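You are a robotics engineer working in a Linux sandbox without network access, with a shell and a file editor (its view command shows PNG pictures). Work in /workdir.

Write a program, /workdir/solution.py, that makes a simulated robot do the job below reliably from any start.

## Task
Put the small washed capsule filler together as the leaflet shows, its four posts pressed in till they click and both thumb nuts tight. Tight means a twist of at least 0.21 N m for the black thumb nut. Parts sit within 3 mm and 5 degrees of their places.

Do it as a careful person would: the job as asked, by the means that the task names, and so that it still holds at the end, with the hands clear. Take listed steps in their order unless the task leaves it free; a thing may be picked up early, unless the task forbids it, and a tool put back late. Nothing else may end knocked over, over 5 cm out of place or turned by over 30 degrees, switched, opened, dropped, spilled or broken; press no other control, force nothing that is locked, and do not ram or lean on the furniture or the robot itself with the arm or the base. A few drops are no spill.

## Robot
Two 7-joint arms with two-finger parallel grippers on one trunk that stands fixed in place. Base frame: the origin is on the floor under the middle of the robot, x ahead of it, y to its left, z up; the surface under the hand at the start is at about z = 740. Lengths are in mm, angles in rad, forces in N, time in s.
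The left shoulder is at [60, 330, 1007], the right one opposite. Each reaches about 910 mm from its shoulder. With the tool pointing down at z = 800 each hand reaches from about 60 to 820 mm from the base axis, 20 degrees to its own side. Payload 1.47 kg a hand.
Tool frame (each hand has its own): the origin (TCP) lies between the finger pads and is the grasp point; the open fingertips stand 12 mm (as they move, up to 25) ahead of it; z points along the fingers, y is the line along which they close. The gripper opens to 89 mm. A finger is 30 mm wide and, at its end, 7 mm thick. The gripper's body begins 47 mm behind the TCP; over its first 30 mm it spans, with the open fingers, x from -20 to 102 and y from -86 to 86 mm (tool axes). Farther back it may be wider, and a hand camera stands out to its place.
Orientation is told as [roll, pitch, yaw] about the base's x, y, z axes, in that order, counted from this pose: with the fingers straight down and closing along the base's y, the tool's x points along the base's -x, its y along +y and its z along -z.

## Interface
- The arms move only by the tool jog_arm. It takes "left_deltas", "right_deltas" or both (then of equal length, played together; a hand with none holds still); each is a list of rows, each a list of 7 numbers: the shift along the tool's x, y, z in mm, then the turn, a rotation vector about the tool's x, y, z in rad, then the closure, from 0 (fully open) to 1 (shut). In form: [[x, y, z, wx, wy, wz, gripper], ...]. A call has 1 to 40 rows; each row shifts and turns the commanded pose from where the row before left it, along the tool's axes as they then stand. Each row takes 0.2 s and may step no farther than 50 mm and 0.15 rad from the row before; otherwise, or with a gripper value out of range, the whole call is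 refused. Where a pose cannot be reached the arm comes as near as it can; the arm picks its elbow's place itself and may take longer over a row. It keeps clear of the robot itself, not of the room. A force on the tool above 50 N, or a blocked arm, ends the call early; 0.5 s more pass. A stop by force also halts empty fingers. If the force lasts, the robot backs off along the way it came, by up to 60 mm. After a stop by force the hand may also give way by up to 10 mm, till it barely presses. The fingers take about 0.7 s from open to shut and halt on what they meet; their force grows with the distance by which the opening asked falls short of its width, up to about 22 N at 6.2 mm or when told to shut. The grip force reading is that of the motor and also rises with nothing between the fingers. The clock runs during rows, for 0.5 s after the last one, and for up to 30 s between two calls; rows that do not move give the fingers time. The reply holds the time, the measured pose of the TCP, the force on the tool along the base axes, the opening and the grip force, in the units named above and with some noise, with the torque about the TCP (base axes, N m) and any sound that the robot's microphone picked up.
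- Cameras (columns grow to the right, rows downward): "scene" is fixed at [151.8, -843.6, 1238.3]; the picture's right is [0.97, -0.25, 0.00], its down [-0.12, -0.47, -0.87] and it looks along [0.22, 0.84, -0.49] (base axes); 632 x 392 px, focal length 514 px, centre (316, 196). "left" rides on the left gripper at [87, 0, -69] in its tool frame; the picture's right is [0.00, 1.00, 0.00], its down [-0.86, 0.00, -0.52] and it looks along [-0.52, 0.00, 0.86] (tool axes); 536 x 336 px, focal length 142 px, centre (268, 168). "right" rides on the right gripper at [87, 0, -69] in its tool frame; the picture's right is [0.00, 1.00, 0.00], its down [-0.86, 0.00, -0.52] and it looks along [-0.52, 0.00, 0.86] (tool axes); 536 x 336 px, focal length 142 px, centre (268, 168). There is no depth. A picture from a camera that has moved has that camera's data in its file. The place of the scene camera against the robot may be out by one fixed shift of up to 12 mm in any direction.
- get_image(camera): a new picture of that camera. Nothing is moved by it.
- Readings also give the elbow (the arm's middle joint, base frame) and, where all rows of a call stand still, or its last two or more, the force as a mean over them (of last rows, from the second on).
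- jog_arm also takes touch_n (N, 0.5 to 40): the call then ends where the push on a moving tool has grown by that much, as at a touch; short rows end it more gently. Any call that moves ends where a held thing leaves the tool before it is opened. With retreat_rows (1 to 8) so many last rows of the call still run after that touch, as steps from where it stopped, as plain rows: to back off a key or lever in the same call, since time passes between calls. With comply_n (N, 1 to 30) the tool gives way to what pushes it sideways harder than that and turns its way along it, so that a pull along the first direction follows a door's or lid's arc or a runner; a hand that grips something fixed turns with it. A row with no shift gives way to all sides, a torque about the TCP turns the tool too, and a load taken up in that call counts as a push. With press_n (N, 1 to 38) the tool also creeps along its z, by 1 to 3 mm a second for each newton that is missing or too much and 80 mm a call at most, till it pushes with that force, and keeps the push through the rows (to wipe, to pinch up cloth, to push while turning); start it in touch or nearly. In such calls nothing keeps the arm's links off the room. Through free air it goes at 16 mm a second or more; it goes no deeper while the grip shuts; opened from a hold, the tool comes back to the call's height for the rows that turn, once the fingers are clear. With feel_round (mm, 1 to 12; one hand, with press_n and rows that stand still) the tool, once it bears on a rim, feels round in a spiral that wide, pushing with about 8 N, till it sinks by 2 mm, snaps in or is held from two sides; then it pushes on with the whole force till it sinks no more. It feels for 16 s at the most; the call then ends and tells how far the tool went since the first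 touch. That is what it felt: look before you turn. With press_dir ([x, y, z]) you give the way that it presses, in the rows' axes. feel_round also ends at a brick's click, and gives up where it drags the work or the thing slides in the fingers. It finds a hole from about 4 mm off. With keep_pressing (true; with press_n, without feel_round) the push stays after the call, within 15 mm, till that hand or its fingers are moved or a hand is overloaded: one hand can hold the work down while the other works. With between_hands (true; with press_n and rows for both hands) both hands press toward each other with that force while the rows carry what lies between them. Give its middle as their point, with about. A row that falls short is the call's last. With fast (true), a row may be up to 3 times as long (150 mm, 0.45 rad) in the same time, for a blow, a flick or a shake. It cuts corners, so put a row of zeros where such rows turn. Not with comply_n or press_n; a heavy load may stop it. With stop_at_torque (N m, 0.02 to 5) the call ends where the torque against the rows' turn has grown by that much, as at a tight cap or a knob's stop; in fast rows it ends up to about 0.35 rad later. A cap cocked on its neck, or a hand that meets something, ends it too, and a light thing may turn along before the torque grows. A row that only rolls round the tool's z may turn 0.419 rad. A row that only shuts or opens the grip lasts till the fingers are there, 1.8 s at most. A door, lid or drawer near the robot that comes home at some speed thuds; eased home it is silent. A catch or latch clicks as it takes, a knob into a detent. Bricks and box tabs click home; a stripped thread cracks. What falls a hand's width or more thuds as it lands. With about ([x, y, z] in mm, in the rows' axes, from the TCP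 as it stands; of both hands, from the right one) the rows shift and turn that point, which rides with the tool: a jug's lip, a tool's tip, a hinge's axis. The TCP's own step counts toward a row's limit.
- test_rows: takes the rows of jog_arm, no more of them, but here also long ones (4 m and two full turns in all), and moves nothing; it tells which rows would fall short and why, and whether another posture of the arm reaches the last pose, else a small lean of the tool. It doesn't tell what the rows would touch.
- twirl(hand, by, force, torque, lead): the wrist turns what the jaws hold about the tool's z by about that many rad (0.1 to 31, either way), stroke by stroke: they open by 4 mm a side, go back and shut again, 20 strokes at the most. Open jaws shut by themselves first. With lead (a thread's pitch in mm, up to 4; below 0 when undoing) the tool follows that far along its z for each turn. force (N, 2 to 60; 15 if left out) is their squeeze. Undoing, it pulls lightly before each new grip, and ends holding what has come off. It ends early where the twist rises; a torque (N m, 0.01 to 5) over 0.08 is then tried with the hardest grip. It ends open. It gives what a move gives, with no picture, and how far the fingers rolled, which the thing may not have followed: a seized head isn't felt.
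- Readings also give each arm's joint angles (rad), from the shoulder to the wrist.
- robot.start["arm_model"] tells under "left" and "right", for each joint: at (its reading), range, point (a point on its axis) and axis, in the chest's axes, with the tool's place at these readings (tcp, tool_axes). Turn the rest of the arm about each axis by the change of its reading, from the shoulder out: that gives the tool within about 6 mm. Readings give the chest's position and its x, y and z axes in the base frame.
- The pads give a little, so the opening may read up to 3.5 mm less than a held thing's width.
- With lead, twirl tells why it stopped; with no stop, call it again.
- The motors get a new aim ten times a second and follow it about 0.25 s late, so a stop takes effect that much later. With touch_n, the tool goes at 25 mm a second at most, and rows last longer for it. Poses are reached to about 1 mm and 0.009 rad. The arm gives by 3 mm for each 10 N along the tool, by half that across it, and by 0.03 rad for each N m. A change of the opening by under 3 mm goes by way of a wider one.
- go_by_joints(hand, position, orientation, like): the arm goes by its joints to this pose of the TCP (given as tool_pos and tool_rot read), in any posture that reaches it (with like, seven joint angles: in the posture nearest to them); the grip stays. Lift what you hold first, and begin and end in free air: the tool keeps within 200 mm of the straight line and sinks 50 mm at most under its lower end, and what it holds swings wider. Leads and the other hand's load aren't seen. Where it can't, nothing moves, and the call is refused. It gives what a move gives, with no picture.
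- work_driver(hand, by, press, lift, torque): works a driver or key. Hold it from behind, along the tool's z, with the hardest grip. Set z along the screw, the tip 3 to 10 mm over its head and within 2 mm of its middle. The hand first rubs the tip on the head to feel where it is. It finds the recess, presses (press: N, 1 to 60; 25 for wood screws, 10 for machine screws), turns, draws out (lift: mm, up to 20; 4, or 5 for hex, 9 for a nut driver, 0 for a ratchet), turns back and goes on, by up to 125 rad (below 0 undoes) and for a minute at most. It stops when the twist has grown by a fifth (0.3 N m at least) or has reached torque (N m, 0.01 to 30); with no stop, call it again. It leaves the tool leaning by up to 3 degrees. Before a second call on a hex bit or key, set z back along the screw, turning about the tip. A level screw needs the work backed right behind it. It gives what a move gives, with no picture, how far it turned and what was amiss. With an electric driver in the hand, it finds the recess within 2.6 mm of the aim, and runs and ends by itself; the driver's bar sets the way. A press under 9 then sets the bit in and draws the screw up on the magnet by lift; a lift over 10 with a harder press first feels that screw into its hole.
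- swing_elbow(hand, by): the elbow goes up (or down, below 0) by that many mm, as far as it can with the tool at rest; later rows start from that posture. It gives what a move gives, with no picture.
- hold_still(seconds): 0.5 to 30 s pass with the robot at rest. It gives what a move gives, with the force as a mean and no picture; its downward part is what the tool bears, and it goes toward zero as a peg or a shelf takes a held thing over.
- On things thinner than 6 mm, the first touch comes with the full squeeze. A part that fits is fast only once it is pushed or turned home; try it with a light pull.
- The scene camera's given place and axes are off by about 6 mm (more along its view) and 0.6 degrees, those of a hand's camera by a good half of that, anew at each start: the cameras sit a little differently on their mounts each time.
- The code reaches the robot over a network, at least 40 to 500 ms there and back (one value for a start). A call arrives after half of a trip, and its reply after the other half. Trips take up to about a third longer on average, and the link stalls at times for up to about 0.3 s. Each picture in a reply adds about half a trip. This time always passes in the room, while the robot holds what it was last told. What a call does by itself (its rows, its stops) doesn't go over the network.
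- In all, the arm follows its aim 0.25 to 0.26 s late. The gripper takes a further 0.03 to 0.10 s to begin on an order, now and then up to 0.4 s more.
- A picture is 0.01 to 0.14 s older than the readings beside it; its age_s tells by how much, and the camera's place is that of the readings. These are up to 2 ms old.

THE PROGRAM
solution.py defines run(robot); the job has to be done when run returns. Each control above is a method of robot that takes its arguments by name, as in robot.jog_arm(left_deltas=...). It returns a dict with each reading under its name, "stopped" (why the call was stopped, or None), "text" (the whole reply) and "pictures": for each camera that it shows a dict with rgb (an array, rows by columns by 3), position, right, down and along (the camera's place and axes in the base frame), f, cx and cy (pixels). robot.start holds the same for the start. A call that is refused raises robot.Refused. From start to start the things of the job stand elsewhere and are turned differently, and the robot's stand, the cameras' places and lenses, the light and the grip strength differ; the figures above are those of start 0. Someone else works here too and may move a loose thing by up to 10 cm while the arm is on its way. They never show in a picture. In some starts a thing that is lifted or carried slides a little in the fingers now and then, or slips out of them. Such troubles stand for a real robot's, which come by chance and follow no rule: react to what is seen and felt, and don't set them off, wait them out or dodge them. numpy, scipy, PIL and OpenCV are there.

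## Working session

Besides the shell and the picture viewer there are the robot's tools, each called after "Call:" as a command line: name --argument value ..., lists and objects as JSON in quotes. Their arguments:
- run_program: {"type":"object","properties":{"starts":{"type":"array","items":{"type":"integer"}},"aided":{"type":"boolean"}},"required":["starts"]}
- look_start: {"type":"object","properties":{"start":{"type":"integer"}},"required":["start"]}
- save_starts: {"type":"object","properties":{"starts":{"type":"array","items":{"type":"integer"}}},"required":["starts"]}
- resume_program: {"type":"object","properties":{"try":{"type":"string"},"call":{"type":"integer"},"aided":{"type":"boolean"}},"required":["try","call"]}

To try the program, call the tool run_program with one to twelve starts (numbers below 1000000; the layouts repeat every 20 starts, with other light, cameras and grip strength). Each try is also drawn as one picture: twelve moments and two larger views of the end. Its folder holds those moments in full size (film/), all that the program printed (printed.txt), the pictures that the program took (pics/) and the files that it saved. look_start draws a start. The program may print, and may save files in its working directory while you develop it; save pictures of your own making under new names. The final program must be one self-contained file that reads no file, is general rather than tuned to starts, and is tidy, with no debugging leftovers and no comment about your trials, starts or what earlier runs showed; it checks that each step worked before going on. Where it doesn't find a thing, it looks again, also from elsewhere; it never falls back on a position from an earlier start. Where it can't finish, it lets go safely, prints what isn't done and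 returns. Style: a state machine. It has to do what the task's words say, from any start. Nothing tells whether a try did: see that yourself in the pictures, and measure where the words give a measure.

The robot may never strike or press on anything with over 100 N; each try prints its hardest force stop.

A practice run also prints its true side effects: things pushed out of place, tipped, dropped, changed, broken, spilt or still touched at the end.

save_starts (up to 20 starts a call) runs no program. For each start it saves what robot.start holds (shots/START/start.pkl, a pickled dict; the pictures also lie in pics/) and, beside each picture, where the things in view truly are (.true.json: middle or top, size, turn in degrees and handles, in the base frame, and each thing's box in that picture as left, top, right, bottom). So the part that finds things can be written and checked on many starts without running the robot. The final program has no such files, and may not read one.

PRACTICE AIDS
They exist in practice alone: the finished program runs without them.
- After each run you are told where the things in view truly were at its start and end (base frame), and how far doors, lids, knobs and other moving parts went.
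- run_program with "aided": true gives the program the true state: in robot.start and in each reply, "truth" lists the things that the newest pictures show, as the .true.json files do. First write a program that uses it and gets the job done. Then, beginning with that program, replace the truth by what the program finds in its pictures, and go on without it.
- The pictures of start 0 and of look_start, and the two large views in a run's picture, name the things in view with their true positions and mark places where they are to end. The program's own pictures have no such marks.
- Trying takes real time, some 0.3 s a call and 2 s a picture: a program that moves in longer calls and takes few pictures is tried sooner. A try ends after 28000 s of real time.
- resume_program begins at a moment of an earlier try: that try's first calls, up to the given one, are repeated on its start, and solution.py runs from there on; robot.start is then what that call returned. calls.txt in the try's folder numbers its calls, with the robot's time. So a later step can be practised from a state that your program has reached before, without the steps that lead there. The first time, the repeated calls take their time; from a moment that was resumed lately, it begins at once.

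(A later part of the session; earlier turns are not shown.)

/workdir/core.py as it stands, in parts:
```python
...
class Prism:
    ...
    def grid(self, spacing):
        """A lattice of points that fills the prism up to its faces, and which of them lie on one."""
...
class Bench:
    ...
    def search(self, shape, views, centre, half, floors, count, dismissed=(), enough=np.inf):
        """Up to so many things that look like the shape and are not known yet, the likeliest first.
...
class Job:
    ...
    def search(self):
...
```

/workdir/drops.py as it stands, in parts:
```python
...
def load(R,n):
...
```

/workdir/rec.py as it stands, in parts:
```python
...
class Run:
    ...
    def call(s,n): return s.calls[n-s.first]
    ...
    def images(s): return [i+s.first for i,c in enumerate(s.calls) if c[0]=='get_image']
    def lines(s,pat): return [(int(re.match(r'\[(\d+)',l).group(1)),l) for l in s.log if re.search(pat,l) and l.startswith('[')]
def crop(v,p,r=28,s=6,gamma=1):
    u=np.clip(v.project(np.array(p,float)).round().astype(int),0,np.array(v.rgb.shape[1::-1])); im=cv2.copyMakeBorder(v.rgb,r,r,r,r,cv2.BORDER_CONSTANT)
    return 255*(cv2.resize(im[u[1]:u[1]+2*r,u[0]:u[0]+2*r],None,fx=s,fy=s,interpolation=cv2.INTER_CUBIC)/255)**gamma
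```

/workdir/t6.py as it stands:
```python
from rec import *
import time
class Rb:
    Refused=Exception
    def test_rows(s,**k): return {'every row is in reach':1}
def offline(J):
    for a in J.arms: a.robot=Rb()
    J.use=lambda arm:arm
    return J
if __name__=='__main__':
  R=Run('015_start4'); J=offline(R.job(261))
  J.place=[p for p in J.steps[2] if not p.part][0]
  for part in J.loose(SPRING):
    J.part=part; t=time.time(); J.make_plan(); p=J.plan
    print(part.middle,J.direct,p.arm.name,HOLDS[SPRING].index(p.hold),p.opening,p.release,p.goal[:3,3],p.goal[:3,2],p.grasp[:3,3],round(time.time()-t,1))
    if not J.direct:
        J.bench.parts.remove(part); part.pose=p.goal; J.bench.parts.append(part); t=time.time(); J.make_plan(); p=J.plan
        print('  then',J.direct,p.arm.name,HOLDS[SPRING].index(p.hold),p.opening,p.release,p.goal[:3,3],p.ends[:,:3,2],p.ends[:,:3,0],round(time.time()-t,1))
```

View /workdir/runs/037_start308/film.png

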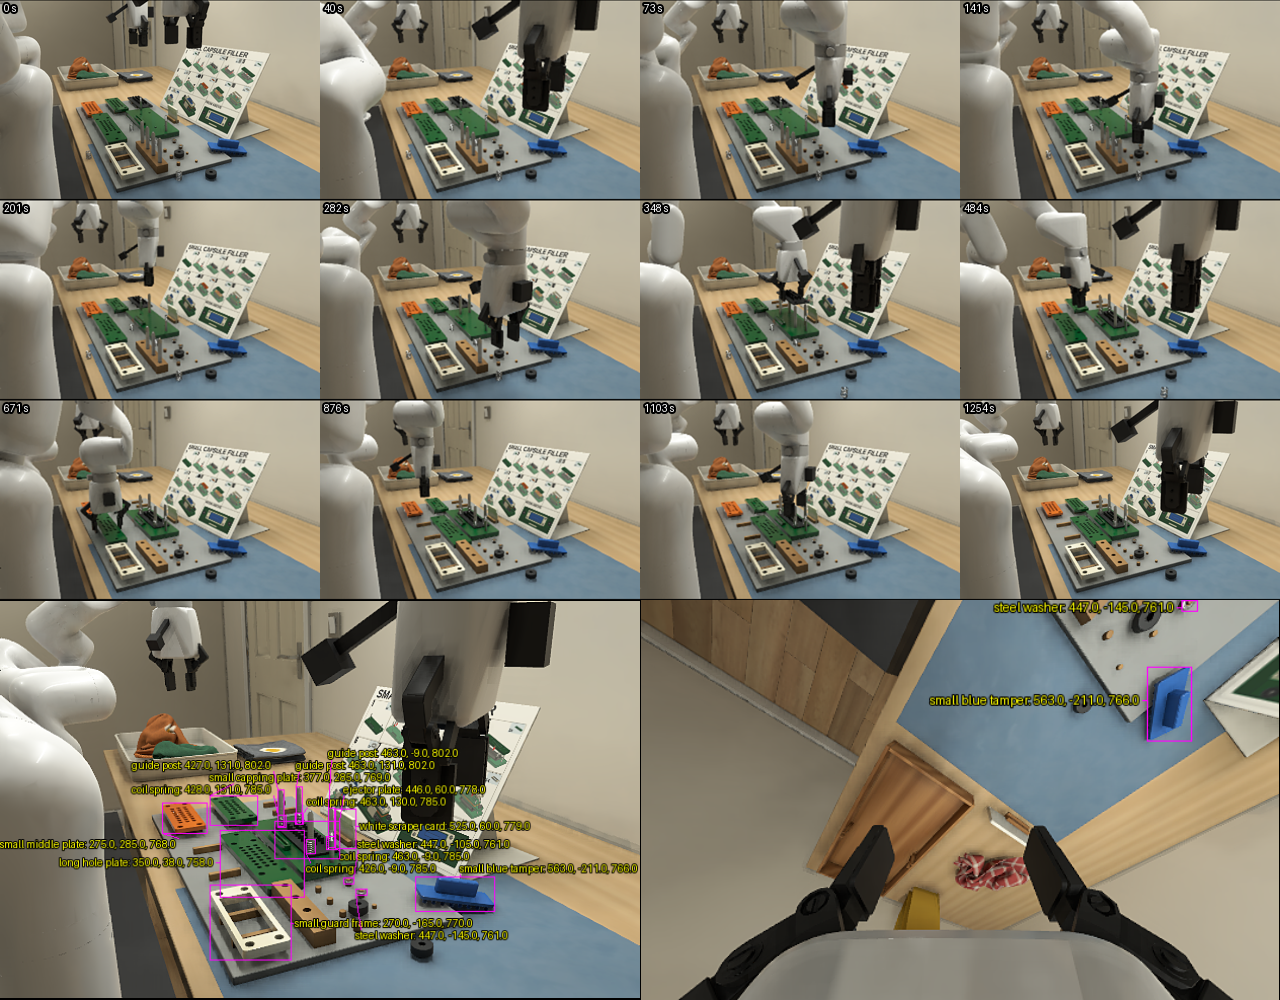

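```bash
cd /workdir && cat t7.py; cat dev_tail.py; ls runs/037_start301/pics | grep png | awk -F_ '{printf "%s%s ",$1,substr($2,1,1)}'; echo; cat runs/037_start301/pics/$(ls runs/037_start301/pics | grep json | sed -n 130p); ls runs/037_start301/film
```

```text
# plan the whole job offline from the truth of each layout
from rec import *
from off import start_views
from t6 import Rb, offline
import time, os
N={'coil spring':SPRING,'black thumb nut':NUT,'small blue tamper':TAMPER,'small guard frame':GUARD_FRAME,'ejector plate':EJECTOR}
LF=pickle.load(open('leaflets.pkl','rb')) if os.path.exists('leaflets.pkl') else {}
for s in map(int,sys.argv[1:]):
    V,board,TT=start_views(s)
    st=pickle.load(open(f'shots/{s}/start.pkl','rb')); rb=Rb(); rb.start=st
    J=offline(Job(rb)); J.bench=B=Bench(board)
    if s not in LF:
        LF[s]=home_in(LEAFLET,B.leaflet.pose,V,B.prisms(B.leaflet),(30,35,.5,.003,.003,.14),crowd=1200); pickle.dump(LF,open('leaflets.pkl','wb'))
    B.leaflet.pose=LF[s]
    for a in J.arms: a.pose=a.home
    for t in TT:
        sh=N.get(t['name'])
        if not sh: continue
        if sh.turns==2:
            p=B.of_shape(sh)[0]; p.pose=frame(t['centre'],(0,0,np.radians(t['yaw']-90)))@shift(*-sh.middle)
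            if t['tilt']>3: p.pose=p.pose
        elif all(norm(p.middle-t['centre'])>3 for p in B.of_shape(sh)):
            B.parts.append(Thing(sh,frame(t['centre'],(0,0,np.radians(t['yaw']-90)))@about_y(np.radians(t['tilt']))@shift(*-sh.middle)))
    J.base=B.of_shape(BASE)[0]; out=[]; t0=time.time(); J.arm=J.arms[1]
    while True:
        J.nuts_tight=True; stt=J.choose()
        if stt is State.WITHDRAW: break
        nm=J.place.shape.name[:3]
        if stt is State.SEARCH:
            out.append(nm+'?'); J.place.part=Thing(J.place.shape,J.base.pose@J.place.pose); B.parts.append(J.place.part); continue
        try:
            for k in range(3):
                p=J.make_plan()
                if p is None: raise Mishap("x")
                J.arm=p.arm; p.arm.pose=p.goal@p.hold.grip
                room=B.room(J.part); g=room.clearance(placed(p.grasp,gripper_skin(p.opening))); g2=room.clearance(placed(p.ends[1],gripper_skin(p.release)))
                h=HOLDS[J.part.shape].index(p.hold)
                out.append(f"{nm}{p.arm.name[0].upper()}{h or ''}"+('' if J.direct else 'VIA')+(f'(t{g:.1f})' if g<2.4 else '')+(f'(r{g2:.1f})' if g2<2.4 else '')+(f'(s{(p.opening-p.hold.width)/2:.0f})' if p.opening-p.hold.width<7 else ''))
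                if J.direct: break
                J.part.pose=p.goal
        except Mishap as m: out.append(f'{nm}FAIL{J.part.middle.round()}')
        J.part.pose=J.base.pose@J.place.pose; J.place.part=J.part
        if J.part.shape is NUT: J.part.pose=raised(J.part.pose,-6)
    print(s,f'{time.time()-t0:.0f}s',' '.join(out),flush=True)


# ================================================================ development only
import pickle as _pk, os as _os, time as _tm, json as _js, io as _io, traceback as _tb, re as _re
np.set_printoptions(suppress=True, linewidth=220, precision=2)
_SH = {s.name: s for s in list(globals().values()) if isinstance(s, Shape)}
_LOG = [None]; _N = [0]; _T = [0.0]; _TRUTH = {}
import ctypes as _ct, threading as _th
_libc = _ct.CDLL('libc.so.6')
def _mem(f, k): return int(_re.findall(k + r':\s+(\d+)', open(f).read())[0]) // 1024
def _watch():
    while True:
        _tm.sleep(0.3 + _os.getpid() % 7 / 20)
def _log(*a):
    if _LOG[0]: print(f'[{_N[0]} {_T[0]:.0f}s]', *a, file=_LOG[0], flush=True)
_look = Arm.look
def _look2(s):
    v = _look(s); path = f'{_os.getcwd()}/view_{_N[0]}.pkl'; v.path = path
    with open(path, 'wb') as o: _pk.dump(dict(image=cv2.imencode('.png', np.round(v.image * 16).astype(np.uint16))[1], focal=v.focal, centre=v.centre, pose=v.pose, blinds=[(tuple(vars(p).values()), q) for p, q in v.blinds]), o)
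    return v
def _oldview(path):
    d = _pk.load(open(path, 'rb')); v = View(dict(rgb=np.zeros((336, 536, 3)), f=d['focal'], cx=0, cy=0), d['pose'], [(Prism(*p), q) for p, q in d['blinds']])
    v.image, v.centre, v.path = cv2.imdecode(d['image'], -1).astype(np.float32) / 16, d['centre'], path; return v
Arm.look = _look2
class _P(_pk.Pickler):
    def persistent_id(s, o):
        if isinstance(o, Shape): return ('shape', o.name)
        if isinstance(o, _Rec): return ('robot', '')
        if isinstance(o, View): return ('view', o.path)
        if isinstance(o, type) and o.__module__ == __name__: return ('class', o.__name__)
        return None
class _U(_pk.Unpickler):
    def persistent_load(s, i): return _SH[i[1]] if i[0] == 'shape' else globals()[i[1]] if i[0] == 'class' else _oldview(i[1]) if i[0] == 'view' else s.robot
class _Rec:
    def __init__(s, robot):
        s.r = robot; s.Refused = robot.Refused; s.start = robot.start; s.f = open('rec.pkl', 'wb'); s.keep('start', {}, robot.start)
    def keep(s, name, k, r):
        r = dict(r); r['pictures'] = {c: {**p, 'rgb': cv2.imencode('.png', p['rgb'])[1]} for c, p in (r.get('pictures') or {}).items()}; r.pop('text', None)
        _pk.dump((name, k, r), s.f); s.f.flush()
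    def __getattr__(s, name):
        def call(**k):
            _N[0] += 1
            r = getattr(s.r, name)(**k); s.keep(name, k, r); _T[0] = r.get('time', _T[0]) or _T[0]
            if name == 'get_image':
                t = r.get('truth'); _TRUTH['t'] = t['things'] if isinstance(t, dict) else t; _TRUTH.setdefault('all', []).append(_TRUTH['t'])
            elif name == 'test_rows':
                if 'every row is in reach' not in r: _log('   test', r.get('text', '')[:160].replace('\n', ' '))
            else:
                h = k.get('hand') or ('left' if 'left_deltas' in k else 'right'); rows = np.array(k.get(h + '_deltas', [[0] * 7]))
                ex = {a: b for a, b in k.items() if not a.endswith('deltas') and a != 'press_dir'}
                xt = {a: str(b)[:90] for a, b in r.items() if b and not a.startswith(('left', 'right', 'chest', 'text', 'pictures', 'time', 'arm_model', 'truth', 'stopped in', 'stops so'))}
                _log('   ', name[:3], h[0], len(rows), ex or '', np.array(r[h + '_tool_pos']), np.array(r[h + '_tool_rot']), 'F', np.array(r[h + '_force']), 'M', r[h + '_moment'][2], 'w', r[h + '_grip_width'], xt or '')
            return r
        return call
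_NAME = {SPRING:'coil spring',NUT:'black thumb nut',TAMPER:'small blue tamper',GUARD_FRAME:'small guard frame',EJECTOR:'ejector plate',POST:'guide post',WASHER:'steel washer',CARD:'white scraper card',MIDDLE_PLATE:'small middle plate',CAPPING_PLATE:'small capping plate',LONG_PLATE:'long hole plate'}
def _err(t):
    c = [x for x in _TRUTH.get('t') or [] if x['name'] == _NAME.get(t.shape)]
    if not c: return ''
    x = min(c, key=lambda x: norm(t.middle - x['centre'])); return f"err{t.middle - x['centre']} true tilt {x['tilt']}" if norm(t.middle - x['centre']) < 25 else ''
def _say(t): return f'{t.shape.name} m{t.merit:.2f} {t.middle} yaw{np.degrees(heading(t.pose)):.1f} tilt{np.degrees(tilt(t.pose)):.1f} {_err(t)}'
def _wrap(cls, name, after):
    f = getattr(cls, name)
    def g(s, *a, **k):
        b = after(s, a, None, None); r = f(s, *a, **k); after(s, a, r, b if b is not None else 0); return r
    setattr(cls, name, g)
def _state(name):
    f = getattr(Job, name)
    def g(s):
        if name in ('choose', 'tighten', 'search', 'pick', 'carry', 'shove') and _LOG[0]:
            with open(f'job_{_N[0]}.pkl', 'wb') as o: _P(o).dump((s, name))
        try: return f(s)
        except Mishap as m: _log('MISHAP', m); raise
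    setattr(Job, name, g)
for _s in State:
    if _s is not State.END: _state(_s.name.lower())
_wrap(Bench, 'take_stock', lambda s, a, r, b: b is None or _log('  stock', s.board.pose[:3, 3], 'leaflet', s.leaflet.pose[:3, 3], round(heading(s.leaflet.pose), 2), ' '.join(f'{p.shape.name[:3]}{p.merit:.2f}' for p in s.parts)))
_wrap(Bench, 'search', lambda s, a, r, b: b is None or [_log('  cand', _say(t)) for t in r])
_wrap(Bench, 'confirm', lambda s, a, r, b: b is None or _log('  confirm', r, _say(a[0])))
_wrap(Job, 'make_plan', lambda s, a, r, b: b is None or (s.plan is None and not _log('  plan NONE')) or _log('  plan', s.plan.arm.name, 'direct' if s.direct else 'VIA', 'hold', HOLDS[s.part.shape].index(s.plan.hold), 'open', s.plan.opening, s.plan.release, 'wind', np.array([s.plan.arm.winding(p) for p in (s.plan.grasp, s.plan.goal @ s.plan.hold.grip)]), 'goal', s.plan.goal[:3, 3]))
_wrap(Job, 'refit_base', lambda s, a, r, b: s.base.pose if b is None else _log('  base', s.base.pose[:3, 3], round(np.degrees(heading(s.base.pose)), 2), 'moved', round(distance(b, s.base.pose), 1), f'm{_M[0].merit:.2f}'))
_wrap(Job, 'refit_load', lambda s, a, r, b: s.arm.load.pose if b is None else _log('  load shift', placed(s.arm.load.pose, s.arm.load.shape.middle) - placed(b, s.arm.load.shape.middle), np.degrees(turn_of(s.arm.load.pose @ inv(b))), _say(_M[0]), '| before', _err(Thing(s.arm.load.shape, s.arm.pose @ b))))
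_wrap(Job, 'look_at_place', lambda s, a, r, b: b is None or _log('  seen', r is not None, _say(_M[0]), 'off', _M[0].middle - a[0].part.middle))
_wrap(Job, 'feel_nut', lambda s, a, r, b: b is None or _log('  gap', round(r, 2), _say(a[0].part)))
_wrap(Job, 'look_at_card', lambda s, a, r, b: b is None or _log('  seen', r is not None, _say(a[0])))
_M = [None]; _examine = examine
def examine(*a, **k):
    _M[0] = _examine(*a, **k); return _M[0]
_D = dict(rows=None, left=0)
def _droptest(job, names, seed):
    """drop each named part n times, recover it, put it back"""
    rng = np.random.default_rng(seed); res = []
    jog, seat, choose, pick, give_up = Arm.jog, Job.seat, Job.choose, Job.pick, Job.give_up
    def slip(arm, rows):
        shape, c = arm.load.shape, arm.closure; wide = closure_for(min(arm.width + 12, 88)); _D['rows'] = None; _D['left'] -= 1
        jog(arm, rows[:-2] + [r[:6] + [wide] for r in rows[-2:]] + [[0, 0, 0, 0, 0, 0, wide]] * 2)
        _log('DROP', shape.name, arm.load_pose[:3, 3]); job.setbacks = 0; res.append(shape.name[:4] + ':'); arm.closure = 1.0; arm.wait(3); raise Mishap('not dropped')
    def jog2(arm, rows, **g):
        if arm.load and _D['rows'] is not None and not g and job.direct:
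            if _D['rows'] < len(rows): slip(arm, rows[:_D['rows'] + 2])
            _D['rows'] -= len(rows)
        return jog(arm, rows, **g)
    def pick2(s):
        _D['rows'] = int(rng.integers(2, 15)) if _D['left'] else None
        r = pick(s)
        if s.direct and res and res[-1][-1] == ':': res[-1] += f'ok{s.setbacks}'; _log('RECOVERED', s.part.shape.name)
        if not _D['left'] and s.direct: Job.set_down(s); return nxt(s)
        return r
    def seat2(s): _D['rows'] = None; s.arm.move(shift(*rng.uniform(-25, 25, 2), 35) @ s.arm.pose); slip(s.arm, [])
    def nxt(s):
        if not names: s.steps = []; print(' '.join(res)); return State.WITHDRAW
        name, _D['left'] = names.pop(0); s.steps = [[next(p for st in leaflet_steps() for p in st if p.shape.name.startswith(name))]]
        s.setbacks = s.misses = 0; s.lost_at = s.found = s.doubted = None; s.shunned, s.dismissed, s.nuts_tight = [], [], True; _log('NEXT', name); return State.CHOOSE
    def choose2(s): return nxt(s) if not s.nuts_tight else choose(s)
    def give2(s):
        _log('GAVE UP'); res.append('FAIL'); _D['rows'] = None
        if s.arm.load: Job.set_down(s)
        return nxt(s)
    Arm.jog, Job.seat, Job.choose, Job.pick, Job.give_up = jog2, seat2, choose2, pick2, give2
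def _inject(job, p, seed):
    """the whole job without tightening; each part is dropped once with chance p; a place that fails is skipped"""
    rng = np.random.default_rng(seed); done = set(); job.nuts_tight = True
    jog, seat, pick, give_up = Arm.jog, Job.seat, Job.pick, Job.give_up
    def slip(arm, rows):
        shape = arm.load.shape; wide = closure_for(min(arm.width + 12, 88)); _D['rows'] = None
        jog(arm, rows[:-2] + [r[:6] + [wide] for r in rows[-2:]] + [[0, 0, 0, 0, 0, 0, wide]] * 2)
        _log('DROP', shape.name, arm.load_pose[:3, 3]); arm.closure = 1.0; arm.wait(3); raise Mishap('not dropped')
    def jog2(arm, rows, **g):
        if arm.load and _D['rows'] is not None and not g and job.direct:
            if _D['rows'] < len(rows): slip(arm, rows[:_D['rows'] + 2])
            _D['rows'] -= len(rows)
        return jog(arm, rows, **g)
    def pick2(s):
        if s.place not in done and s.direct:
            done.add(s.place); _D['rows'] = int(rng.integers(2, 15)) if rng.random() < p * (1.6 if s.place.shape in (WASHER, CARD, TAMPER) else 1) else None
        return pick(s)
    def seat2(s):
        if _D['rows'] is None: return seat(s)
        s.arm.move(shift(*rng.uniform(-20, 20, 2), 20) @ s.arm.pose) if _D.update(rows=None) is None else 0; slip(s.arm, [])
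    def give2(s):
        print('GAVE UP ' + s.place.shape.name); _D['rows'] = None
        if s.arm.load: Job.set_down(s)
        s.steps = [[q for q in st if q is not s.place] for st in s.steps]; s.setbacks = s.misses = 0; s.lost_at = s.found = s.doubted = None; s.shunned, s.dismissed = [], []
        _D['left'] += 1
        return State.CHOOSE if _D['left'] < 3 else State.WITHDRAW
    Arm.jog, Job.seat, Job.pick, Job.give_up = jog2, seat2, pick2, give2
def _cardtest(job, plan):
    check, wedge, res = Job.check, Job.wedge, []
    def wedge2(s): return wedge(s) if plan[0] == 'w' else s.let_go()
    def check2(s):
        place, part = s.place, s.place.part; n = _N[0]
        if place.shape is not CARD: return check(s)
        for aside in ((0, 0, 135), (-20, 75, 120), (-20, -75, 120)): s.look_from(part.middle + aside, part.middle)
        t = [x for x in _TRUTH['t'] if x['name'] == _NAME[CARD]][0]; p = [x for x in _TRUTH['t'] if x['name'] == _NAME[LONG_PLATE]][0]
        r = f"{plan[0]}{'r' if s.part.racked else 'v'}:{t['tilt']}/{t['yaw'] - p['yaw']:.0f}/{t['centre'][0] - p['centre'][0] + 47:.0f}"; res.append(r); _log('CARDTEST', n, r, t['centre'], p['centre'], p['yaw'])
        s.refit_base([s.arm.look()]); plan.pop(0)
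        if not plan: print(' '.join(res)); return State.WITHDRAW
        place.part = s.doubted = None; s.setbacks = s.misses = 0; s.shunned = []; part.racked = t['tilt'] <= 1
        return State.CHOOSE
    Job.check, Job.wedge, Job.lies_in = check2, wedge2, lambda *a: False
def _truths(s, a, r, b):
    if b is None: return 0
    c = {(tuple(x['centre']), x['yaw'], x['tilt']) for t in _TRUTH.get('all', [])[-len(r):] for x in t or [] if x['name'] == _NAME.get(s.place.shape)}
    _log('  truth', *sorted(c))
_wrap(Job, 'look_again', _truths)
def run(robot):
    _LOG[0] = open('log.txt', 'w'); rec = _Rec(robot); job = None; state = State.FIND_BOARD
    if robot.start['time'] > 0:
        path = open('/workdir/resume.txt').read().strip(); u = _U(open(path, 'rb')); u.robot = rec; job, name = u.load(); state = State[name.upper()]
        _N[0] = int(_re.findall(r'job_(\d+)', path)[0])
        for p, q in zip(job.places, [q for st in leaflet_steps() for q in st]): p.pose, p.entry, p.drop, p.touch, p.slack = q.pose, q.entry, q.drop, q.touch, q.slack
        rec.start = {**robot.start, "pictures": {h: dict(position=[0,0,0], right=[1,0,0], down=[0,1,0], along=[0,0,1]) for h in HANDS}}
        rec.start.update({k: v for k, v in _pk.load(open("/workdir/shots/0/start.pkl", "rb")).items() if k not in rec.start})
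        for a, b in vars(Job(rec)).items(): vars(job).setdefault(a, b)
        for arm in job.arms:
            for a, b in vars(Arm(rec, arm.name)).items(): vars(arm).setdefault(a, b)
        if isinstance(job.plan, Plan): job.plan.hold = min(HOLDS[job.place.shape], key=lambda h: np.abs(h.grip - job.plan.hold.grip).sum())
    _th.Thread(target=_watch, daemon=True).start()
    import builtins; out = []
    globals()['print'] = lambda *a, **k: builtins.print(*a, **k) if 'file' in k else (out.append(a[0]), _log('>>', *a))
    job = job or Job(rec); K = int(_re.findall(r'start(\d+)', _os.getcwd())[0]); cfg = _js.load(open('/workdir/dev.json'))
    if str(K) in cfg: _droptest(job, cfg[str(K)], K)
    if cfg.get('card'): _cardtest(job, list(cfg['card']))
    if 2000 <= K < 3000: _inject(job, cfg['p'], K)
    try: job.run(state)
    except Exception: _log(_tb.format_exc()); out.append(_tb.format_exc()[-300:])
    builtins.print(f'{sum("in place" in o for o in out)} placed, {_T[0]:.0f}s;', '; '.join(o for o in out if 'in place' not in o)[-330:])
000l 000r 000s 006l 010l 016l 021l 026r 030r 034r 037r 041r 045r 048r 052r 055r 059r 062r 065r 069r 072r 076r 080r 083r 086r 090r 093r 099r 1001r 1004r 1007r 1009r 1012r 1015r 103r 107r 110r 122r 139r 141r 153r 169r 171r 182r 201r 203r 212r 230l 232l 242l 251l 256l 261r 264r 268r 271r 273r 283r 291r 294r 300l 303l 306l 309l 311l 321l 330l 333l 338r 343r 347r 350r 352r 364r 374r 378r 383r 386r 389r 392r 395r 408r 422r 425r 429r 431r 446r 455r 458r 464r 466r 480r 489r 493r 498r 500r 516r 519r 522r 547r 550r 553r 556r 559r 562r 566r 570r 574r 578r 580r 584r 588r 591r 595r 599r 602r 606r 609r 612r 615r 618r 621r 626r 630r 634r 637r 640r 643r 647r 650r 654r 657r 661r 664r 667r 671r 678r 681r 687r 689r 692r 695r 702r 708r 711r 716r 723r 728r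 731r 735r 738r 741r 744r 746r 764r 767r 770r 773r 775r 778r 781r 799r 802r 805r 808r 810r 826r 829r 832r 835r 837r 853r 856r 859r 862r 864r 881r 884r 888r 891r 894r 911r 914r 917r 920r 922r 942r 945r 948r 951r 953r 970r 973r 976r 979r 981r 998r 
{"position": [249.7, 54.1, 868.2], "right": [0.9655, 0.2604, -0.0031], "down": [0.2241, -0.8245, 0.5196], "along": [0.1327, -0.5024, -0.8544], "f": 142.3, "cx": 268.0, "cy": 168.0, "age_s": 0.032}00_0s.png
01_44s.png
02_89s.png
03_156s.png
04_251s.png
05_352s.png
06_545s.png
07_745s.png
08_950s.png
09_1136s.png
10_1399s.png
11_1636s.png
```

```bash
cd /workdir && for r in 035_start135 035_start146 035_start157 035_start142; do echo == $r; awk '/SEAT washer/{f=1} /CHECK washer/{f=0} f' runs/$r/log.txt | cut -c1-230 | grep -v "^.*jog . 1 " ; done | head -70
```

```text
== 035_start135
[487 763s] SEAT washer  cpu143 
[488 766s]     jog l 3  [444.9 121.7 871. ] [-0.    0.    1.96] F [-0.4  0.7 -0.7] M 0.0 w 15.0 
[489 767s]     jog l 6 {'touch_n': 3} [445.  119.5 846.3] [0.   0.   1.97] F [-0.2  0.3  0. ] M 0.0 w 15.0 
[496 774s]     jog l 6 {'touch_n': 3} [445.8 120.8 844. ] [0.   0.   1.97] F [-0.5  1.1 -0.3] M 0.02 w 15.0 {'stopped': 'stopped in row 4 (left hand): the force on the tool changed by as much as was asked; the c'}
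[497 776s]     jog l 5 {'press_n': 5} [444.7 121.5 833.7] [0.   0.   1.97] F [-0.6  0.4  0. ] M -0.01 w 15.0 
[498 777s]     jog l 2  [444.7 121.5 833.9] [0.   0.   1.97] F [ 0.2 -0.1 -0.1] M 0.0 w 22.9 
[499 778s]     jog l 5  [445.1 120.8 873.4] [-0.    0.    1.97] F [ 0.2 -0.2  0. ] M 0.0 w 22.9 
[525 810s] SEAT washer  cpu148 
[527 815s]     jog l 7 {'touch_n': 3} [445.5 -99.7 846.6] [0.   0.   1.18] F [ 0.3  0.4 -0.2] M -0.01 w 14.6 
[529 818s]     jog l 6 {'touch_n': 3} [ 445.3 -102.5  835.6] [0.   0.   1.17] F [ 0.   1.1 -1.2] M 0.01 w 14.6 {'stopped': 'stopped in row 6 (left hand): the force on the tool changed by as much as was asked; the c'}
[530 820s]     jog l 5 {'press_n': 5} [ 445.3 -102.5  832. ] [0.   0.   1.18] F [-2.5  4.5  5.5] M 0.06 w 14.6 
[531 822s]     jog l 2  [ 445.1 -102.5  832.2] [0.   0.   1.18] F [ 0.  -0.5  0.3] M 0.0 w 22.9 
[532 823s]     jog l 5  [ 445.1 -103.4  869. ] [0.   0.   1.18] F [0.3 0.7 0.1] M -0.01 w 22.9 
== 035_start146
[419 801s] SEAT washer  cpu121 
[420 805s]     jog r 2  [ 495.2 -152.6  870.3] [ 0.   -0.   -1.97] F [0.4 0.2 0.2] M 0.04 w 14.8 
[421 807s]     jog r 7 {'touch_n': 3} [ 495.1 -151.9  846.5] [-0.    0.   -1.96] F [ 0.7 -0.5  0.1] M -0.02 w 14.8 
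[428 816s]     jog r 7 {'touch_n': 3} [ 495.4 -151.6  834.2] [-0.    0.   -1.96] F [ 0.5  0.4 -0.6] M 0.0 w 14.8 
[429 818s]     jog r 2  [ 495.4 -151.7  834.3] [-0.    0.   -1.96] F [ 0.3 -0.5  0.4] M 0.02 w 22.5 
[430 820s]     jog r 5  [ 495.7 -151.9  873.9] [-0.    0.   -1.96] F [-0.1 -0.5  0.9] M 0.01 w 22.5 
[459 860s] SEAT washer  cpu127 
[460 867s]     jog r 4  [496.   69.3 887.6] [-0.    0.   -1.18] F [0.5 0.1 0.2] M 0.0 w 14.7 
[461 869s]     jog r 3  [494.7  72.4 871. ] [ 0.    0.   -1.19] F [-0.4  0.5  0.1] M -0.01 w 14.7 
[462 871s]     jog r 7 {'touch_n': 3} [495.8  72.5 846.6] [ 0.   -0.   -1.18] F [-0.2 -0.5 -0.7] M -0.02 w 14.7 
[467 878s]     jog r 6 {'touch_n': 3} [494.6  71.8 835.3] [ 0.   -0.   -1.18] F [-1.4  0.9  0.4] M 0.0 w 14.7 {'stopped': 'stopped in row 6 (right hand): the force on the tool changed by as much as was asked; the '}
[468 880s]     jog r 5 {'press_n': 5} [495.1  72.1 831.9] [ 0.    0.   -1.18] F [-2.1  0.4  4.5] M 0.01 w 14.7 
[469 882s]     jog r 2  [495.   72.  832.1] [ 0.    0.   -1.18] F [0.  0.9 1. ] M -0.02 w 23.0 
[470 884s]     jog r 5  [495.3  71.1 867.7] [ 0.    0.   -1.18] F [-1.2  1.4  0.8] M 0.01 w 23.0 
[471 885s]     jog r 2  [494.8  72.4 894.7] [ 0.01  0.   -1.18] F [0.5 0.2 0.2] M 0.03 w 23.0 
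== 035_start157
[516 836s] SEAT washer  cpu193 
[518 840s]     jog l 6 {'touch_n': 3} [495.6 121.5 845. ] [0.01 0.   1.96] F [ 0.2 -0.3  0.6] M 0.0 w 15.0 
[524 846s]     jog l 6 {'touch_n': 3} [494.9 121.8 834.7] [-0.   -0.    1.96] F [0.4 0.7 0.3] M -0.02 w 15.0 
[525 848s]     jog l 2  [494.9 121.8 834.6] [-0.   -0.    1.96] F [ 0.3 -0.1 -0.7] M 0.02 w 22.9 
[526 850s]     jog l 5  [495.4 122.  875.9] [-0.   -0.    1.96] F [-0.1  0.3 -0.5] M 0.0 w 22.9 
[550 882s] SEAT washer  cpu198 
[551 884s]     jog r 3  [ 497.  -103.4  870.4] [ 0.   -0.01 -0.39] F [-0.1 -0.2  0.2] M 0.0 w 14.8 
[552 886s]     jog r 6 {'touch_n': 3} [ 494.5 -102.8  847.5] [ 0.   0.  -0.4] F [-0.1  0.1 -0.4] M 0.01 w 14.8 
[558 893s]     jog r 6 {'touch_n': 3} [ 495.6 -102.4  836. ] [ 0.   -0.01 -0.39] F [0.2 1.9 0.4] M 0.01 w 14.8 
[559 894s]     jog r 2  [ 495.3 -103.6  834.7] [ 0.   -0.01 -0.39] F [ 0.1 -0.8  0.5] M 0.01 w 22.9 
[560 896s]     jog r 5  [ 494.4 -103.7  876.3] [ 0.   -0.01 -0.39] F [0.  0.5 0. ] M -0.01 w 22.9 
== 035_start142
[471 664s] SEAT washer  cpu189 
[472 666s]     jog r 2  [444.9 170.3 869.3] [-0.   -0.   -1.18] F [ 0.7 -0.2 -0.4] M -0.01 w 14.8 
[473 668s]     jog r 6 {'touch_n': 3} [444.6 172.5 845.5] [ 0.01 -0.   -1.19] F [-0.2  0.   0.2] M 0.03 w 14.8 
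[480 675s]     jog r 6 {'touch_n': 3} [444.9 172.2 833.3] [-0.    0.   -1.18] F [-0.7 -0.2  0.1] M -0.01 w 14.8 
[481 676s]     jog r 2  [445.  172.2 833.4] [-0.    0.   -1.18] F [-0.8 -0.1  0.1] M 0.04 w 22.8 
[482 677s]     jog r 5  [445.3 171.6 873.6] [-0.    0.   -1.18] F [-0.7  0.3  0.7] M 0.0 w 22.8 
[511 710s] SEAT washer  cpu194 
[513 716s]     jog r 7 {'touch_n': 3} [444.  -50.2 845.7] [ 0.    0.   -1.97] F [-0.3  0.  -0.1] M 0.02 w 14.8 
[515 718s]     jog r 6 {'touch_n': 3} [444.9 -51.8 842.8] [ 0.    0.   -1.97] F [ 0.4 -0.2  0. ] M 0.03 w 14.8 {'stopped': 'stopped in row 4 (right hand): the force on the tool changed by as much as was asked; the '}
[516 720s]     jog r 5 {'press_n': 5} [444.9 -51.9 842.5] [ 0.   -0.   -1.97] F [-3.  -2.8  5. ] M 0.01 w 14.8 
[520 726s]     jog r 3 {'press_n': 5, 'feel_round': 4} [444.6 -52.7 832.1] [-0.    0.01 -1.96] F [-1.2  0.4  2. ] M -0.02 w 14.8 {'stopped': 'stopped in row 3 (right hand): it sank and bears again, or is held from two sides; the c
[521 727s]     jog r 2  [444.6 -52.8 832.1] [-0.    0.01 -1.97] F [0.4 0.1 0. ] M -0.02 w 23.0 
[522 729s]     jog r 5  [444.9 -53.  872.3] [-0.    0.01 -1.97] F [ 0.7 -0.3  0.2] M 0.01 w 23.0 
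```

```bash
cd /workdir && awk '$1>=455 && $1<=560 {printf "%s:%s:%s ", $1,$2,substr($4,1,3)}' runs/037_start301/calls.txt; echo; echo; grep get_image runs/037_start301/calls.txt | awk '$1>440 && $1<560{printf "%s ",$1}'; echo; ls runs/037_start307/pics | grep png | awk -F_ '{printf "%s%s ",$1,substr($2,1,1)}'; echo; grep get_image runs/037_start307/calls.txt | awk '{printf "%s ",$1}'; python3 - <<'E'
import json,glob,re
for r in ('301','307'):
    fs=sorted(glob.glob(f'/workdir/runs/037_start{r}/pics/*.json'),key=lambda p:int(re.findall(r'pics/(\d+)',p)[0]))
    print()
    for f in fs:
        n=int(re.findall(r'pics/(\d+)',f)[0])
        if 420<n<580: print(f.split('/')[-1][:-5],json.load(open(f))['position'],end='; ')
E
```

```text
455:719.8:jog 456:720.7:jog 457:721.7:jog 458:722.6:jog 459:723.6:jog 460:724.6:jog 461:725.5:jog 462:727.3:jog 463:728.6:jog 464:729.8:jog 465:731.1:jog 466:732.7:jog 467:734.0:jog 468:736.0:jog 469:736.3:get 470:737.6:tes 471:739.2:jog 472:739.5:get 473:739.8:tes 474:741.2:jog 475:741.5:get 476:745.4:jog 477:746.8:jog 478:749.0:jog 479:750.0:jog 480:751.0:jog 481:752.0:jog 482:752.9:jog 483:753.9:jog 484:755.3:jog 485:757.1:jog 486:758.1:jog 487:759.0:jog 488:760.0:jog 489:761.0:jog 490:762.0:jog 491:779.6:jog 492:780.9:jog 493:782.0:jog 494:783.2:jog 495:784.6:jog 496:786.4:jog 497:787.3:jog 498:787.6:get 499:787.9:tes 500:789.1:jog 501:789.3:get 502:791.2:tes 503:792.4:jog 504:792.6:get 505:793.0:tes 506:794.6:jog 507:794.8:get 508:798.3:tes 509:800.0:jog 510:800.2:get 511:801.2:tes 512:804.4:jog 513:804.6:get 514:805.9:tes 515:806.2:tes 516:807.7:jog 517:808.0:get 518:808.4:tes 519:809.7:jog 520:811.4:jog 521:811.6:get 522:812.0:tes 523:813.9:jog 524:815.3:jog 525:815.5:get 526:815.9:tes 527:819.7:jog 528:821.0:jog 529:821.3:get 530:825.0:jog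 531:825.3:get 532:849.1:jog 533:850.1:jog 534:850.4:get 535:852.2:jog 536:853.1:jog 537:854.1:jog 538:854.4:get 539:856.5:jog 540:857.5:jog 541:857.8:get 542:859.5:jog 543:860.5:jog 544:861.5:jog 545:861.8:get 546:872.0:tes 547:874.8:jog 548:876.7:jog 549:877.0:get 550:877.5:tes 551:878.6:jog 552:878.9:get 553:894.1:tes 554:895.4:jog 555:895.7:get 556:896.1:tes 557:897.2:jog 558:897.5:get 559:913.5:tes 560:914.7:jog 

443 446 451 453 469 472 475 498 501 504 507 510 513 517 521 525 529 531 534 538 541 545 549 552 555 558 
000l 000r 000s 006l 010l 013l 017l 020l 025r 029r 033r 036r 040r 044r 048r 051r 055r 058r 062r 065r 069r 072r 076r 079r 083r 086r 090r 093r 099r 1001l 1004l 1009l 1011l 1019l 102r 1041l 1044l 1047l 1052r 1055r 1058r 1061r 1063r 1072r 107r 1085r 1088r 110r 115r 117r 127r 143r 146r 155r 169r 171r 181r 199r 201r 209r 226l 229l 241l 252l 256l 260l 263l 267l 270l 272l 281l 295l 299l 303l 306l 309l 312l 315l 324l 334l 337l 343r 346r 349r 352r 354r 365r 379r 382r 387r 393r 396r 401r 403r 412r 419r 425r 429r 431r 441r 455r 460r 466r 468r 479r 493r 496r 501r 503r 514r 531r 534r 537r 540r 544r 547r 551r 554r 557r 560r 562r 578r 582r 585r 589r 591r 608r 611r 615r 619r 621r 633r 643r 646r 651r 654r 658r 661r 663r 677r 685r 688r 692r 695r 698r 701r 704r 713r 716r 719r 733r 736r 740r 743r 802r 805r 814r 817r 874r 877r 886r 889r 899r 902r 911r 914r 926r 928r 935r 943r 946r 951l 953l 965l 973l 976l 980l 982l 990l 
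5 8 11 14 17 21 24 27 30 33 36 39 42 45 48 51 54 57 60 63 66 69 72 75 78 82 85 89 92 96 98 107 121 123 131 143 145 154 170 172 179 195 197 208 218 222 226 229 232 235 237 245 258 262 266 269 272 275 277 286 295 298 303 306 309 312 314 324 337 340 345 350 353 358 360 368 375 380 384 386 396 409 414 419 421 432 445 448 453 455 466 482 485 488 491 494 497 501 504 507 510 512 527 531 534 538 540 556 559 563 567 569 581 590 593 598 601 605 608 610 623 631 634 638 641 644 647 649 658 661 664 678 681 684 687 745 748 756 759 815 818 826 829 839 842 851 854 865 867 874 882 885 890 892 903 911 914 918 920 928 939 942 947 949 956 978 981 984 989 992 995 998 1000 1008 1021 1024 
422_right [488.1, 51.9, 969.0]; 425_right [431.2, -8.8, 920.8]; 429_right [283.7, 67.0, 947.6]; 431_right [286.4, 149.8, 877.3]; 446_right [338.6, 146.4, 954.4]; 455_right [444.4, 147.0, 927.2]; 458_right [445.8, 65.1, 945.8]; 464_right [449.0, -101.6, 879.8]; 466_right [478.7, -23.2, 911.4]; 480_right [478.4, 251.3, 939.9]; 489_right [477.8, 253.4, 961.2]; 493_right [447.2, 174.6, 944.9]; 498_right [449.6, -142.5, 882.2]; 500_right [528.7, -107.1, 880.2]; 516_right [523.9, -19.0, 937.9]; 519_right [447.2, 3.1, 969.9]; 522_right [445.3, 122.0, 970.0]; 547_right [522.1, -30.4, 947.7]; 550_right [449.9, -49.3, 942.0]; 553_right [447.7, 3.3, 967.9]; 556_right [446.5, 124.0, 968.6]; 559_right [374.6, -9.1, 948.9]; 562_right [371.5, -106.7, 949.6]; 566_right [444.0, -59.4, 926.2]; 570_right [447.3, -124.4, 928.7]; 574_right [492.3, -23.2, 927.1]; 578_right [386.7, -27.0, 927.2]; 
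425_right [426.5, -3.5, 923.7]; 429_right [279.9, 63.9, 953.7]; 431_right [282.5, 146.3, 876.0]; 441_right [334.8, 145.3, 956.7]; 455_right [442.0, 145.4, 927.3]; 460_right [441.1, 65.4, 945.4]; 466_right [446.5, -99.5, 883.9]; 468_right [477.7, -26.3, 913.6]; 479_right [476.4, 250.1, 939.6]; 493_right [475.0, 250.3, 963.1]; 496_right [441.6, 178.0, 946.3]; 501_right [445.9, -138.5, 883.6]; 503_right [478.0, -67.2, 878.9]; 514_right [475.1, 26.9, 943.5]; 531_right [470.9, 24.6, 947.4]; 534_right [443.5, -46.6, 946.4]; 537_right [443.8, 5.7, 969.5]; 540_right [441.9, 125.4, 970.5]; 544_right [370.7, 1.4, 951.8]; 547_right [367.1, -102.1, 950.6]; 551_right [438.3, -50.3, 929.5]; 554_right [449.6, -115.4, 929.7]; 557_right [491.7, -12.9, 929.9]; 560_right [377.1, -22.6, 929.9]; 562_right [442.2, 19.2, 969.1]; 578_right [460.8, -57.6, 935.1]; 
```

```bash
cd /workdir && cat > a_.py <<'E'
import glob,re
n=0;kinds={}
for f in sorted(glob.glob('runs/0[23]*/log.txt')):
    L=open(f).read().splitlines(); cur=None
    for l in L:
        if 'SEAT washer' in l: cur=[]
        elif cur is not None:
            if re.search(r'\] (CHECK|RECOVER|CHOOSE)',l):
                k='feel' if any('feel_round' in c for c in cur) else 'press' if any('press_n' in c for c in cur) else 'plain'
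                kinds[k]=kinds.get(k,0)+1
                if k=='feel':
                    print(f.split('/')[1], 'END',l[:40])
                    for c in cur:
                        if 'press_n' in c or 'stopped' in c: print('   ',re.sub(r"\{'stopped': 'stopped in row \d+ \(\w+ hand\):",'',c)[:170])
                cur=None
            else: cur.append(l)
print(kinds)
E
python3 a_.py | cut -c1-175 | tail -90
cat > b_.py <<'E'
from rec import *
from PIL import Image
ims=[]
for r,ns in (('301',(500,516,547,550)),('307',(503,514,531,534))):
    for n in ns:
        im=np.array(Image.open(f'runs/037_start{r}/pics/{n}_right.png').convert('RGB'))
        ims.append(cv2.resize(im[110:290,178:358],None,fx=2,fy=2,interpolation=cv2.INTER_CUBIC))
grid(ims,'g.png',4,1)
E
python3 b_.py
```

```text
029_start11 END [493 866s] CHECK washer cpu200 
    [486 853s]     jog r 6 {'touch_n': 3} [ 546.2 -100.3  843. ] [ 0.   -0.   -1.96] F [-0.3 -0.3  0.5] M -0.02 w 14.5  the force on the tool changed by as much as was asked;
    [487 855s]     jog r 5 {'press_n': 5} [ 546.3 -100.4  842.8] [ 0.   -0.   -1.96] F [-3.2 -2.2  5.5] M -0.04 w 14.5 
    [490 861s]     jog r 3 {'press_n': 5, 'feel_round': 4} [ 546.2 -100.7  832.3] [-0.    0.01 -1.96] F [ 0.  -0.1  1.9] M 0.01 w 14.5  it sank and bears again, or is held fr
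029_start7 END [448 683s] CHECK washer cpu151 
    [433 660s]     jog r 6 {'touch_n': 3} [435.5 171.  848.7] [-0.   -0.   -1.92] F [-1.1  0.   0.5] M 0.03 w 14.6  the force on the tool changed by as much as was asked; the
    [439 668s]     jog r 6 {'touch_n': 3} [436.5 171.4 848.5] [ 0.    0.   -1.92] F [-0.6  0.6 -0.1] M 0.01 w 14.6  the force on the tool changed by as much as was asked; the
    [440 670s]     jog r 5 {'press_n': 5} [436.7 171.5 848.4] [ 0.01  0.01 -1.92] F [ 0.  -1.1  6.1] M -0.03 w 14.6 
    [445 679s]     jog r 3 {'press_n': 5, 'feel_round': 4} [441.1 170.9 842.9] [ 0.01  0.01 -1.92] F [0.5 0.2 0.9] M 0.05 w 14.6  it sank and bears again, or is held from two
029_start7 END [546 807s] CHECK washer cpu166 
    [537 794s]     jog r 6 {'touch_n': 3} [445.1 -50.7 841.4] [0.   0.   2.75] F [-0.5 -0.7  0.4] M -0.03 w 15.0  the force on the tool changed by as much as was asked; the '
    [538 796s]     jog r 5 {'press_n': 5} [445.1 -50.7 841.3] [0.   0.   2.75] F [-0.1 -1.8  4.8] M 0.02 w 15.0 
    [543 803s]     jog r 3 {'press_n': 5, 'feel_round': 4} [444.5 -51.4 832.1] [-0.    0.    2.75] F [-1.1  0.1 -0.2] M 0.0 w 15.0  it sank and bears again, or is held from t
030_start2016 END [590 906s] CHECK washer cpu224 
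    [583 896s]     jog r 6 {'touch_n': 3} [ 446.  -151.8  842.4] [-0.    0.   -1.96] F [-0.8 -0.2 -0.2] M -0.02 w 14.7  the force on the tool changed by as much as was asked;
    [584 898s]     jog r 5 {'press_n': 5} [ 446.  -152.   841.9] [-0.    0.   -1.96] F [-2.4 -1.   5.4] M -0.03 w 14.7 
    [587 902s]     jog r 3 {'press_n': 5, 'feel_round': 4} [ 444.9 -151.9  832.1] [ 0.   -0.   -1.97] F [ 0.  -0.6 -0.8] M 0.02 w 14.7  it sank and bears again, or is held fr
033_start125 END [550 953s] CHECK washer  cpu160 
    [542 940s]     jog r 6 {'touch_n': 3} [545.7  22.5 843.4] [-0.    0.   -1.18] F [-0.5 -1.1 -0.2] M -0.01 w 14.9  the force on the tool changed by as much as was asked; th
    [543 942s]     jog r 5 {'press_n': 5} [546.   22.7 843.6] [-0.    0.   -1.18] F [-1.9 -1.6  5.1] M -0.03 w 14.9 
    [547 949s]     jog r 3 {'press_n': 5, 'feel_round': 4} [544.3  22.1 832.1] [ 0.    0.   -1.18] F [ 0.3 -0.2  0.7] M -0.02 w 14.9  it sank and bears again, or is held from
033_start129 END [538 1082s] CHECK washer  cpu186 
    [530 1066s]     jog r 6 {'touch_n': 3} [445.7  73.  842.2] [ 0.    0.01 -1.17] F [ 0.  -0.2  0.3] M -0.03 w 14.7  the force on the tool changed by as much as was asked; t
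    [531 1068s]     jog r 5 {'press_n': 5} [445.9  72.9 841.7] [ 0.    0.   -1.18] F [ 1.2 -2.9  4.2] M -0.01 w 14.7 
    [535 1077s]     jog r 3 {'press_n': 5, 'feel_round': 4} [444.8  72.1 832. ] [ 0.   -0.01 -1.18] F [0.1 0.1 0.6] M -0.02 w 14.7  it sank and bears again, or is held from t
033_start134 END [532 990s] CHECK washer  cpu193 
    [525 975s]     jog r 7 {'touch_n': 3} [ 495.  -104.3  843.8] [ 0.    0.01 -1.96] F [-0.1 -0.8 -0.6] M 0.03 w 14.6  the force on the tool changed by as much as was asked; 
    [526 977s]     jog r 5 {'press_n': 5} [ 495.4 -103.7  843.5] [ 0.    0.01 -1.96] F [-1.1 -1.1  4. ] M -0.02 w 14.6 
    [529 985s]     jog r 3 {'press_n': 5, 'feel_round': 4} [ 494.6 -101.9  831.9] [-0.   -0.   -1.96] F [-0.9  0.2  0.9] M -0.01 w 14.6  it sank and bears again, or is held f
033_start138 END [482 815s] CHECK washer  cpu176 
    [474 801s]     jog r 6 {'touch_n': 3} [597.2  70.7 842.8] [-0.    0.   -1.18] F [-0.3 -1.9  0.4] M 0.01 w 14.6  the force on the tool changed by as much as was asked; the
    [475 802s]     jog r 5 {'press_n': 5} [596.8  71.1 842.8] [ 0.    0.01 -1.18] F [-0.5 -0.1  5.3] M 0.01 w 14.6 
    [479 810s]     jog r 3 {'press_n': 5, 'feel_round': 4} [594.2  72.  832.1] [ 0.   -0.   -1.18] F [ 0.6 -0.4  0.3] M 0.0 w 14.6  it sank and bears again, or is held from t
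035_start142 END [523 730s] CHECK washer  cpu194 
    [515 718s]     jog r 6 {'touch_n': 3} [444.9 -51.8 842.8] [ 0.    0.   -1.97] F [ 0.4 -0.2  0. ] M 0.03 w 14.8  the force on the tool changed by as much as was asked; the
    [516 720s]     jog r 5 {'press_n': 5} [444.9 -51.9 842.5] [ 0.   -0.   -1.97] F [-3.  -2.8  5. ] M 0.01 w 14.8 
    [520 726s]     jog r 3 {'press_n': 5, 'feel_round': 4} [444.6 -52.7 832.1] [-0.    0.01 -1.96] F [-1.2  0.4  2. ] M -0.02 w 14.8  it sank and bears again, or is held from
035_start144 END [548 1060s] CHECK washer  cpu158 
    [541 1032s]     jog l 6 {'touch_n': 3} [545.8  -1.6 843. ] [ 0.    0.   -1.96] F [-0.5 -0.4  1. ] M -0.03 w 14.6  the force on the tool changed by as much as was asked; t
    [542 1034s]     jog l 5 {'press_n': 5} [546.2  -1.7 842.9] [-0.   -0.   -1.96] F [-4.7  1.3  5.4] M 0.0 w 14.6 
    [545 1055s]     jog l 3 {'press_n': 5, 'feel_round': 4} [543.5  -2.5 831.3] [-0.01  0.01 -1.94] F [1.  2.5 4.5] M -0.06 w 14.6 {'the left tool went since the first touch'
{'press': 21, 'plain': 36, 'feel': 10}
```

View /workdir/g.png

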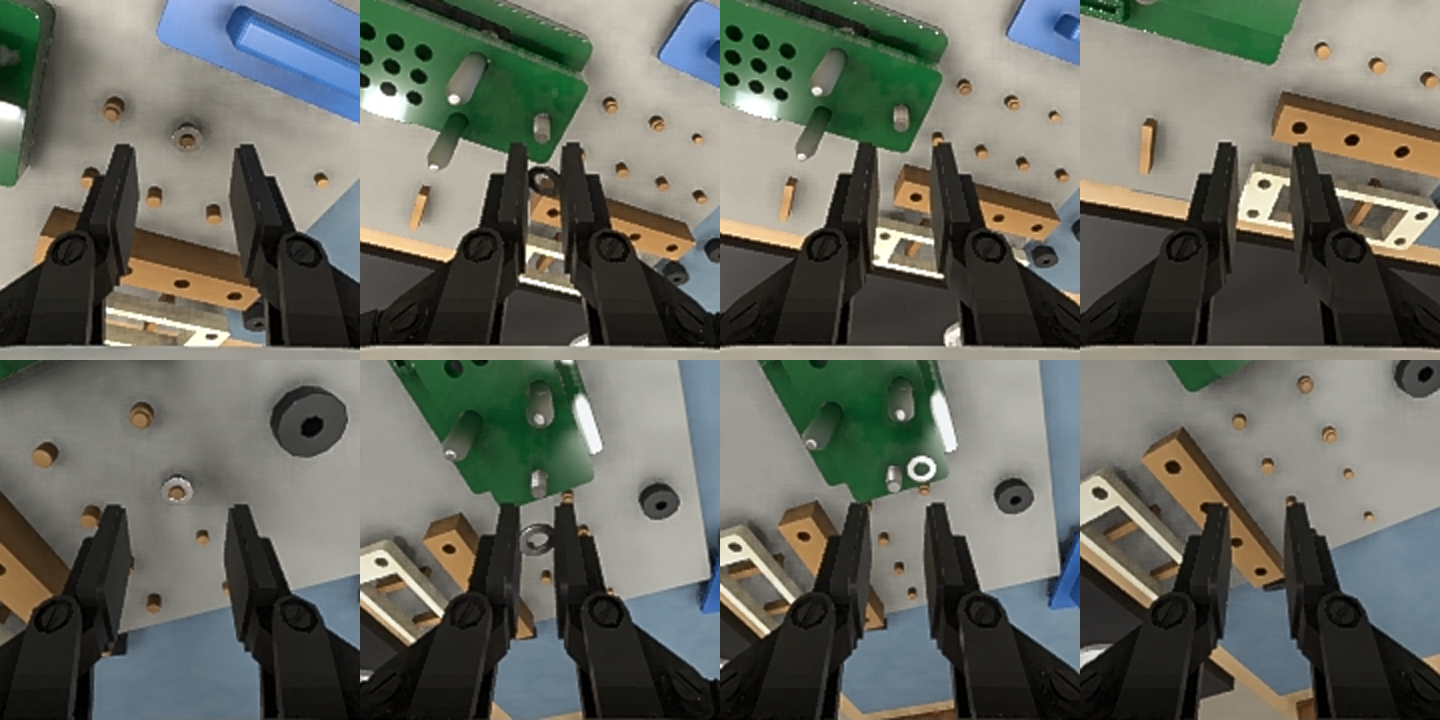

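```bash
cd /workdir && cat > b_.py <<'E'
from rec import *
from PIL import Image
import json
ims=[]
def add(im,t):
    c=cv2.resize(np.ascontiguousarray(im[172:228,240:296]),None,fx=4,fy=4,interpolation=cv2.INTER_CUBIC); c=(255*(c/255)**0.7).astype(np.uint8)
    cv2.putText(c,t,(2,14),0,0.45,(255,255,0),1); ims.append(c)
for r,ns in (('301',(480,516)),('307',(479,514))):
    for n in ns: add(np.array(Image.open(f'runs/037_start{r}/pics/{n}_right.png').convert('RGB')),f'{r} {n}')
for name in ('035_start142','035_start144','035_start135','035_start146','035_start157','033_start125','033_start129','033_start134','033_start138','029_start7'):
    R=Run(name)
    for n,l in R.lines('SEAT washer'):
        m=[k for k,_ in R.lines('CARRY washer') if k<=n][-1]; k=[i for i in R.images() if m<i<=n][0]
        e=[k for k,_ in R.lines('CHECK washer|RECOVER') if k>n][0]
        calls=[R.call(i)[1] for i in range(n,e)]
        kind='feel' if any('feel_round' in c for c in calls) else 'press' if any('press_n' in c for c in calls) else 'plain'
        nm,kw,r=R.call(k); p=r['pictures'][kw['camera']]
        t=r.get('truth'); t=t['things'] if isinstance(t,dict) else t
        w=[x for x in t or [] if 'washer' in x['name'] and x['centre'][2]>825]
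        add(cv2.imdecode(p['rgb'],1),f"{name[9:]} {kind} t{w[0]['tilt'] if w else '?'}")
grid(ims,'g.png',6,1)
E
python3 b_.py
```

```text
(no output)
```

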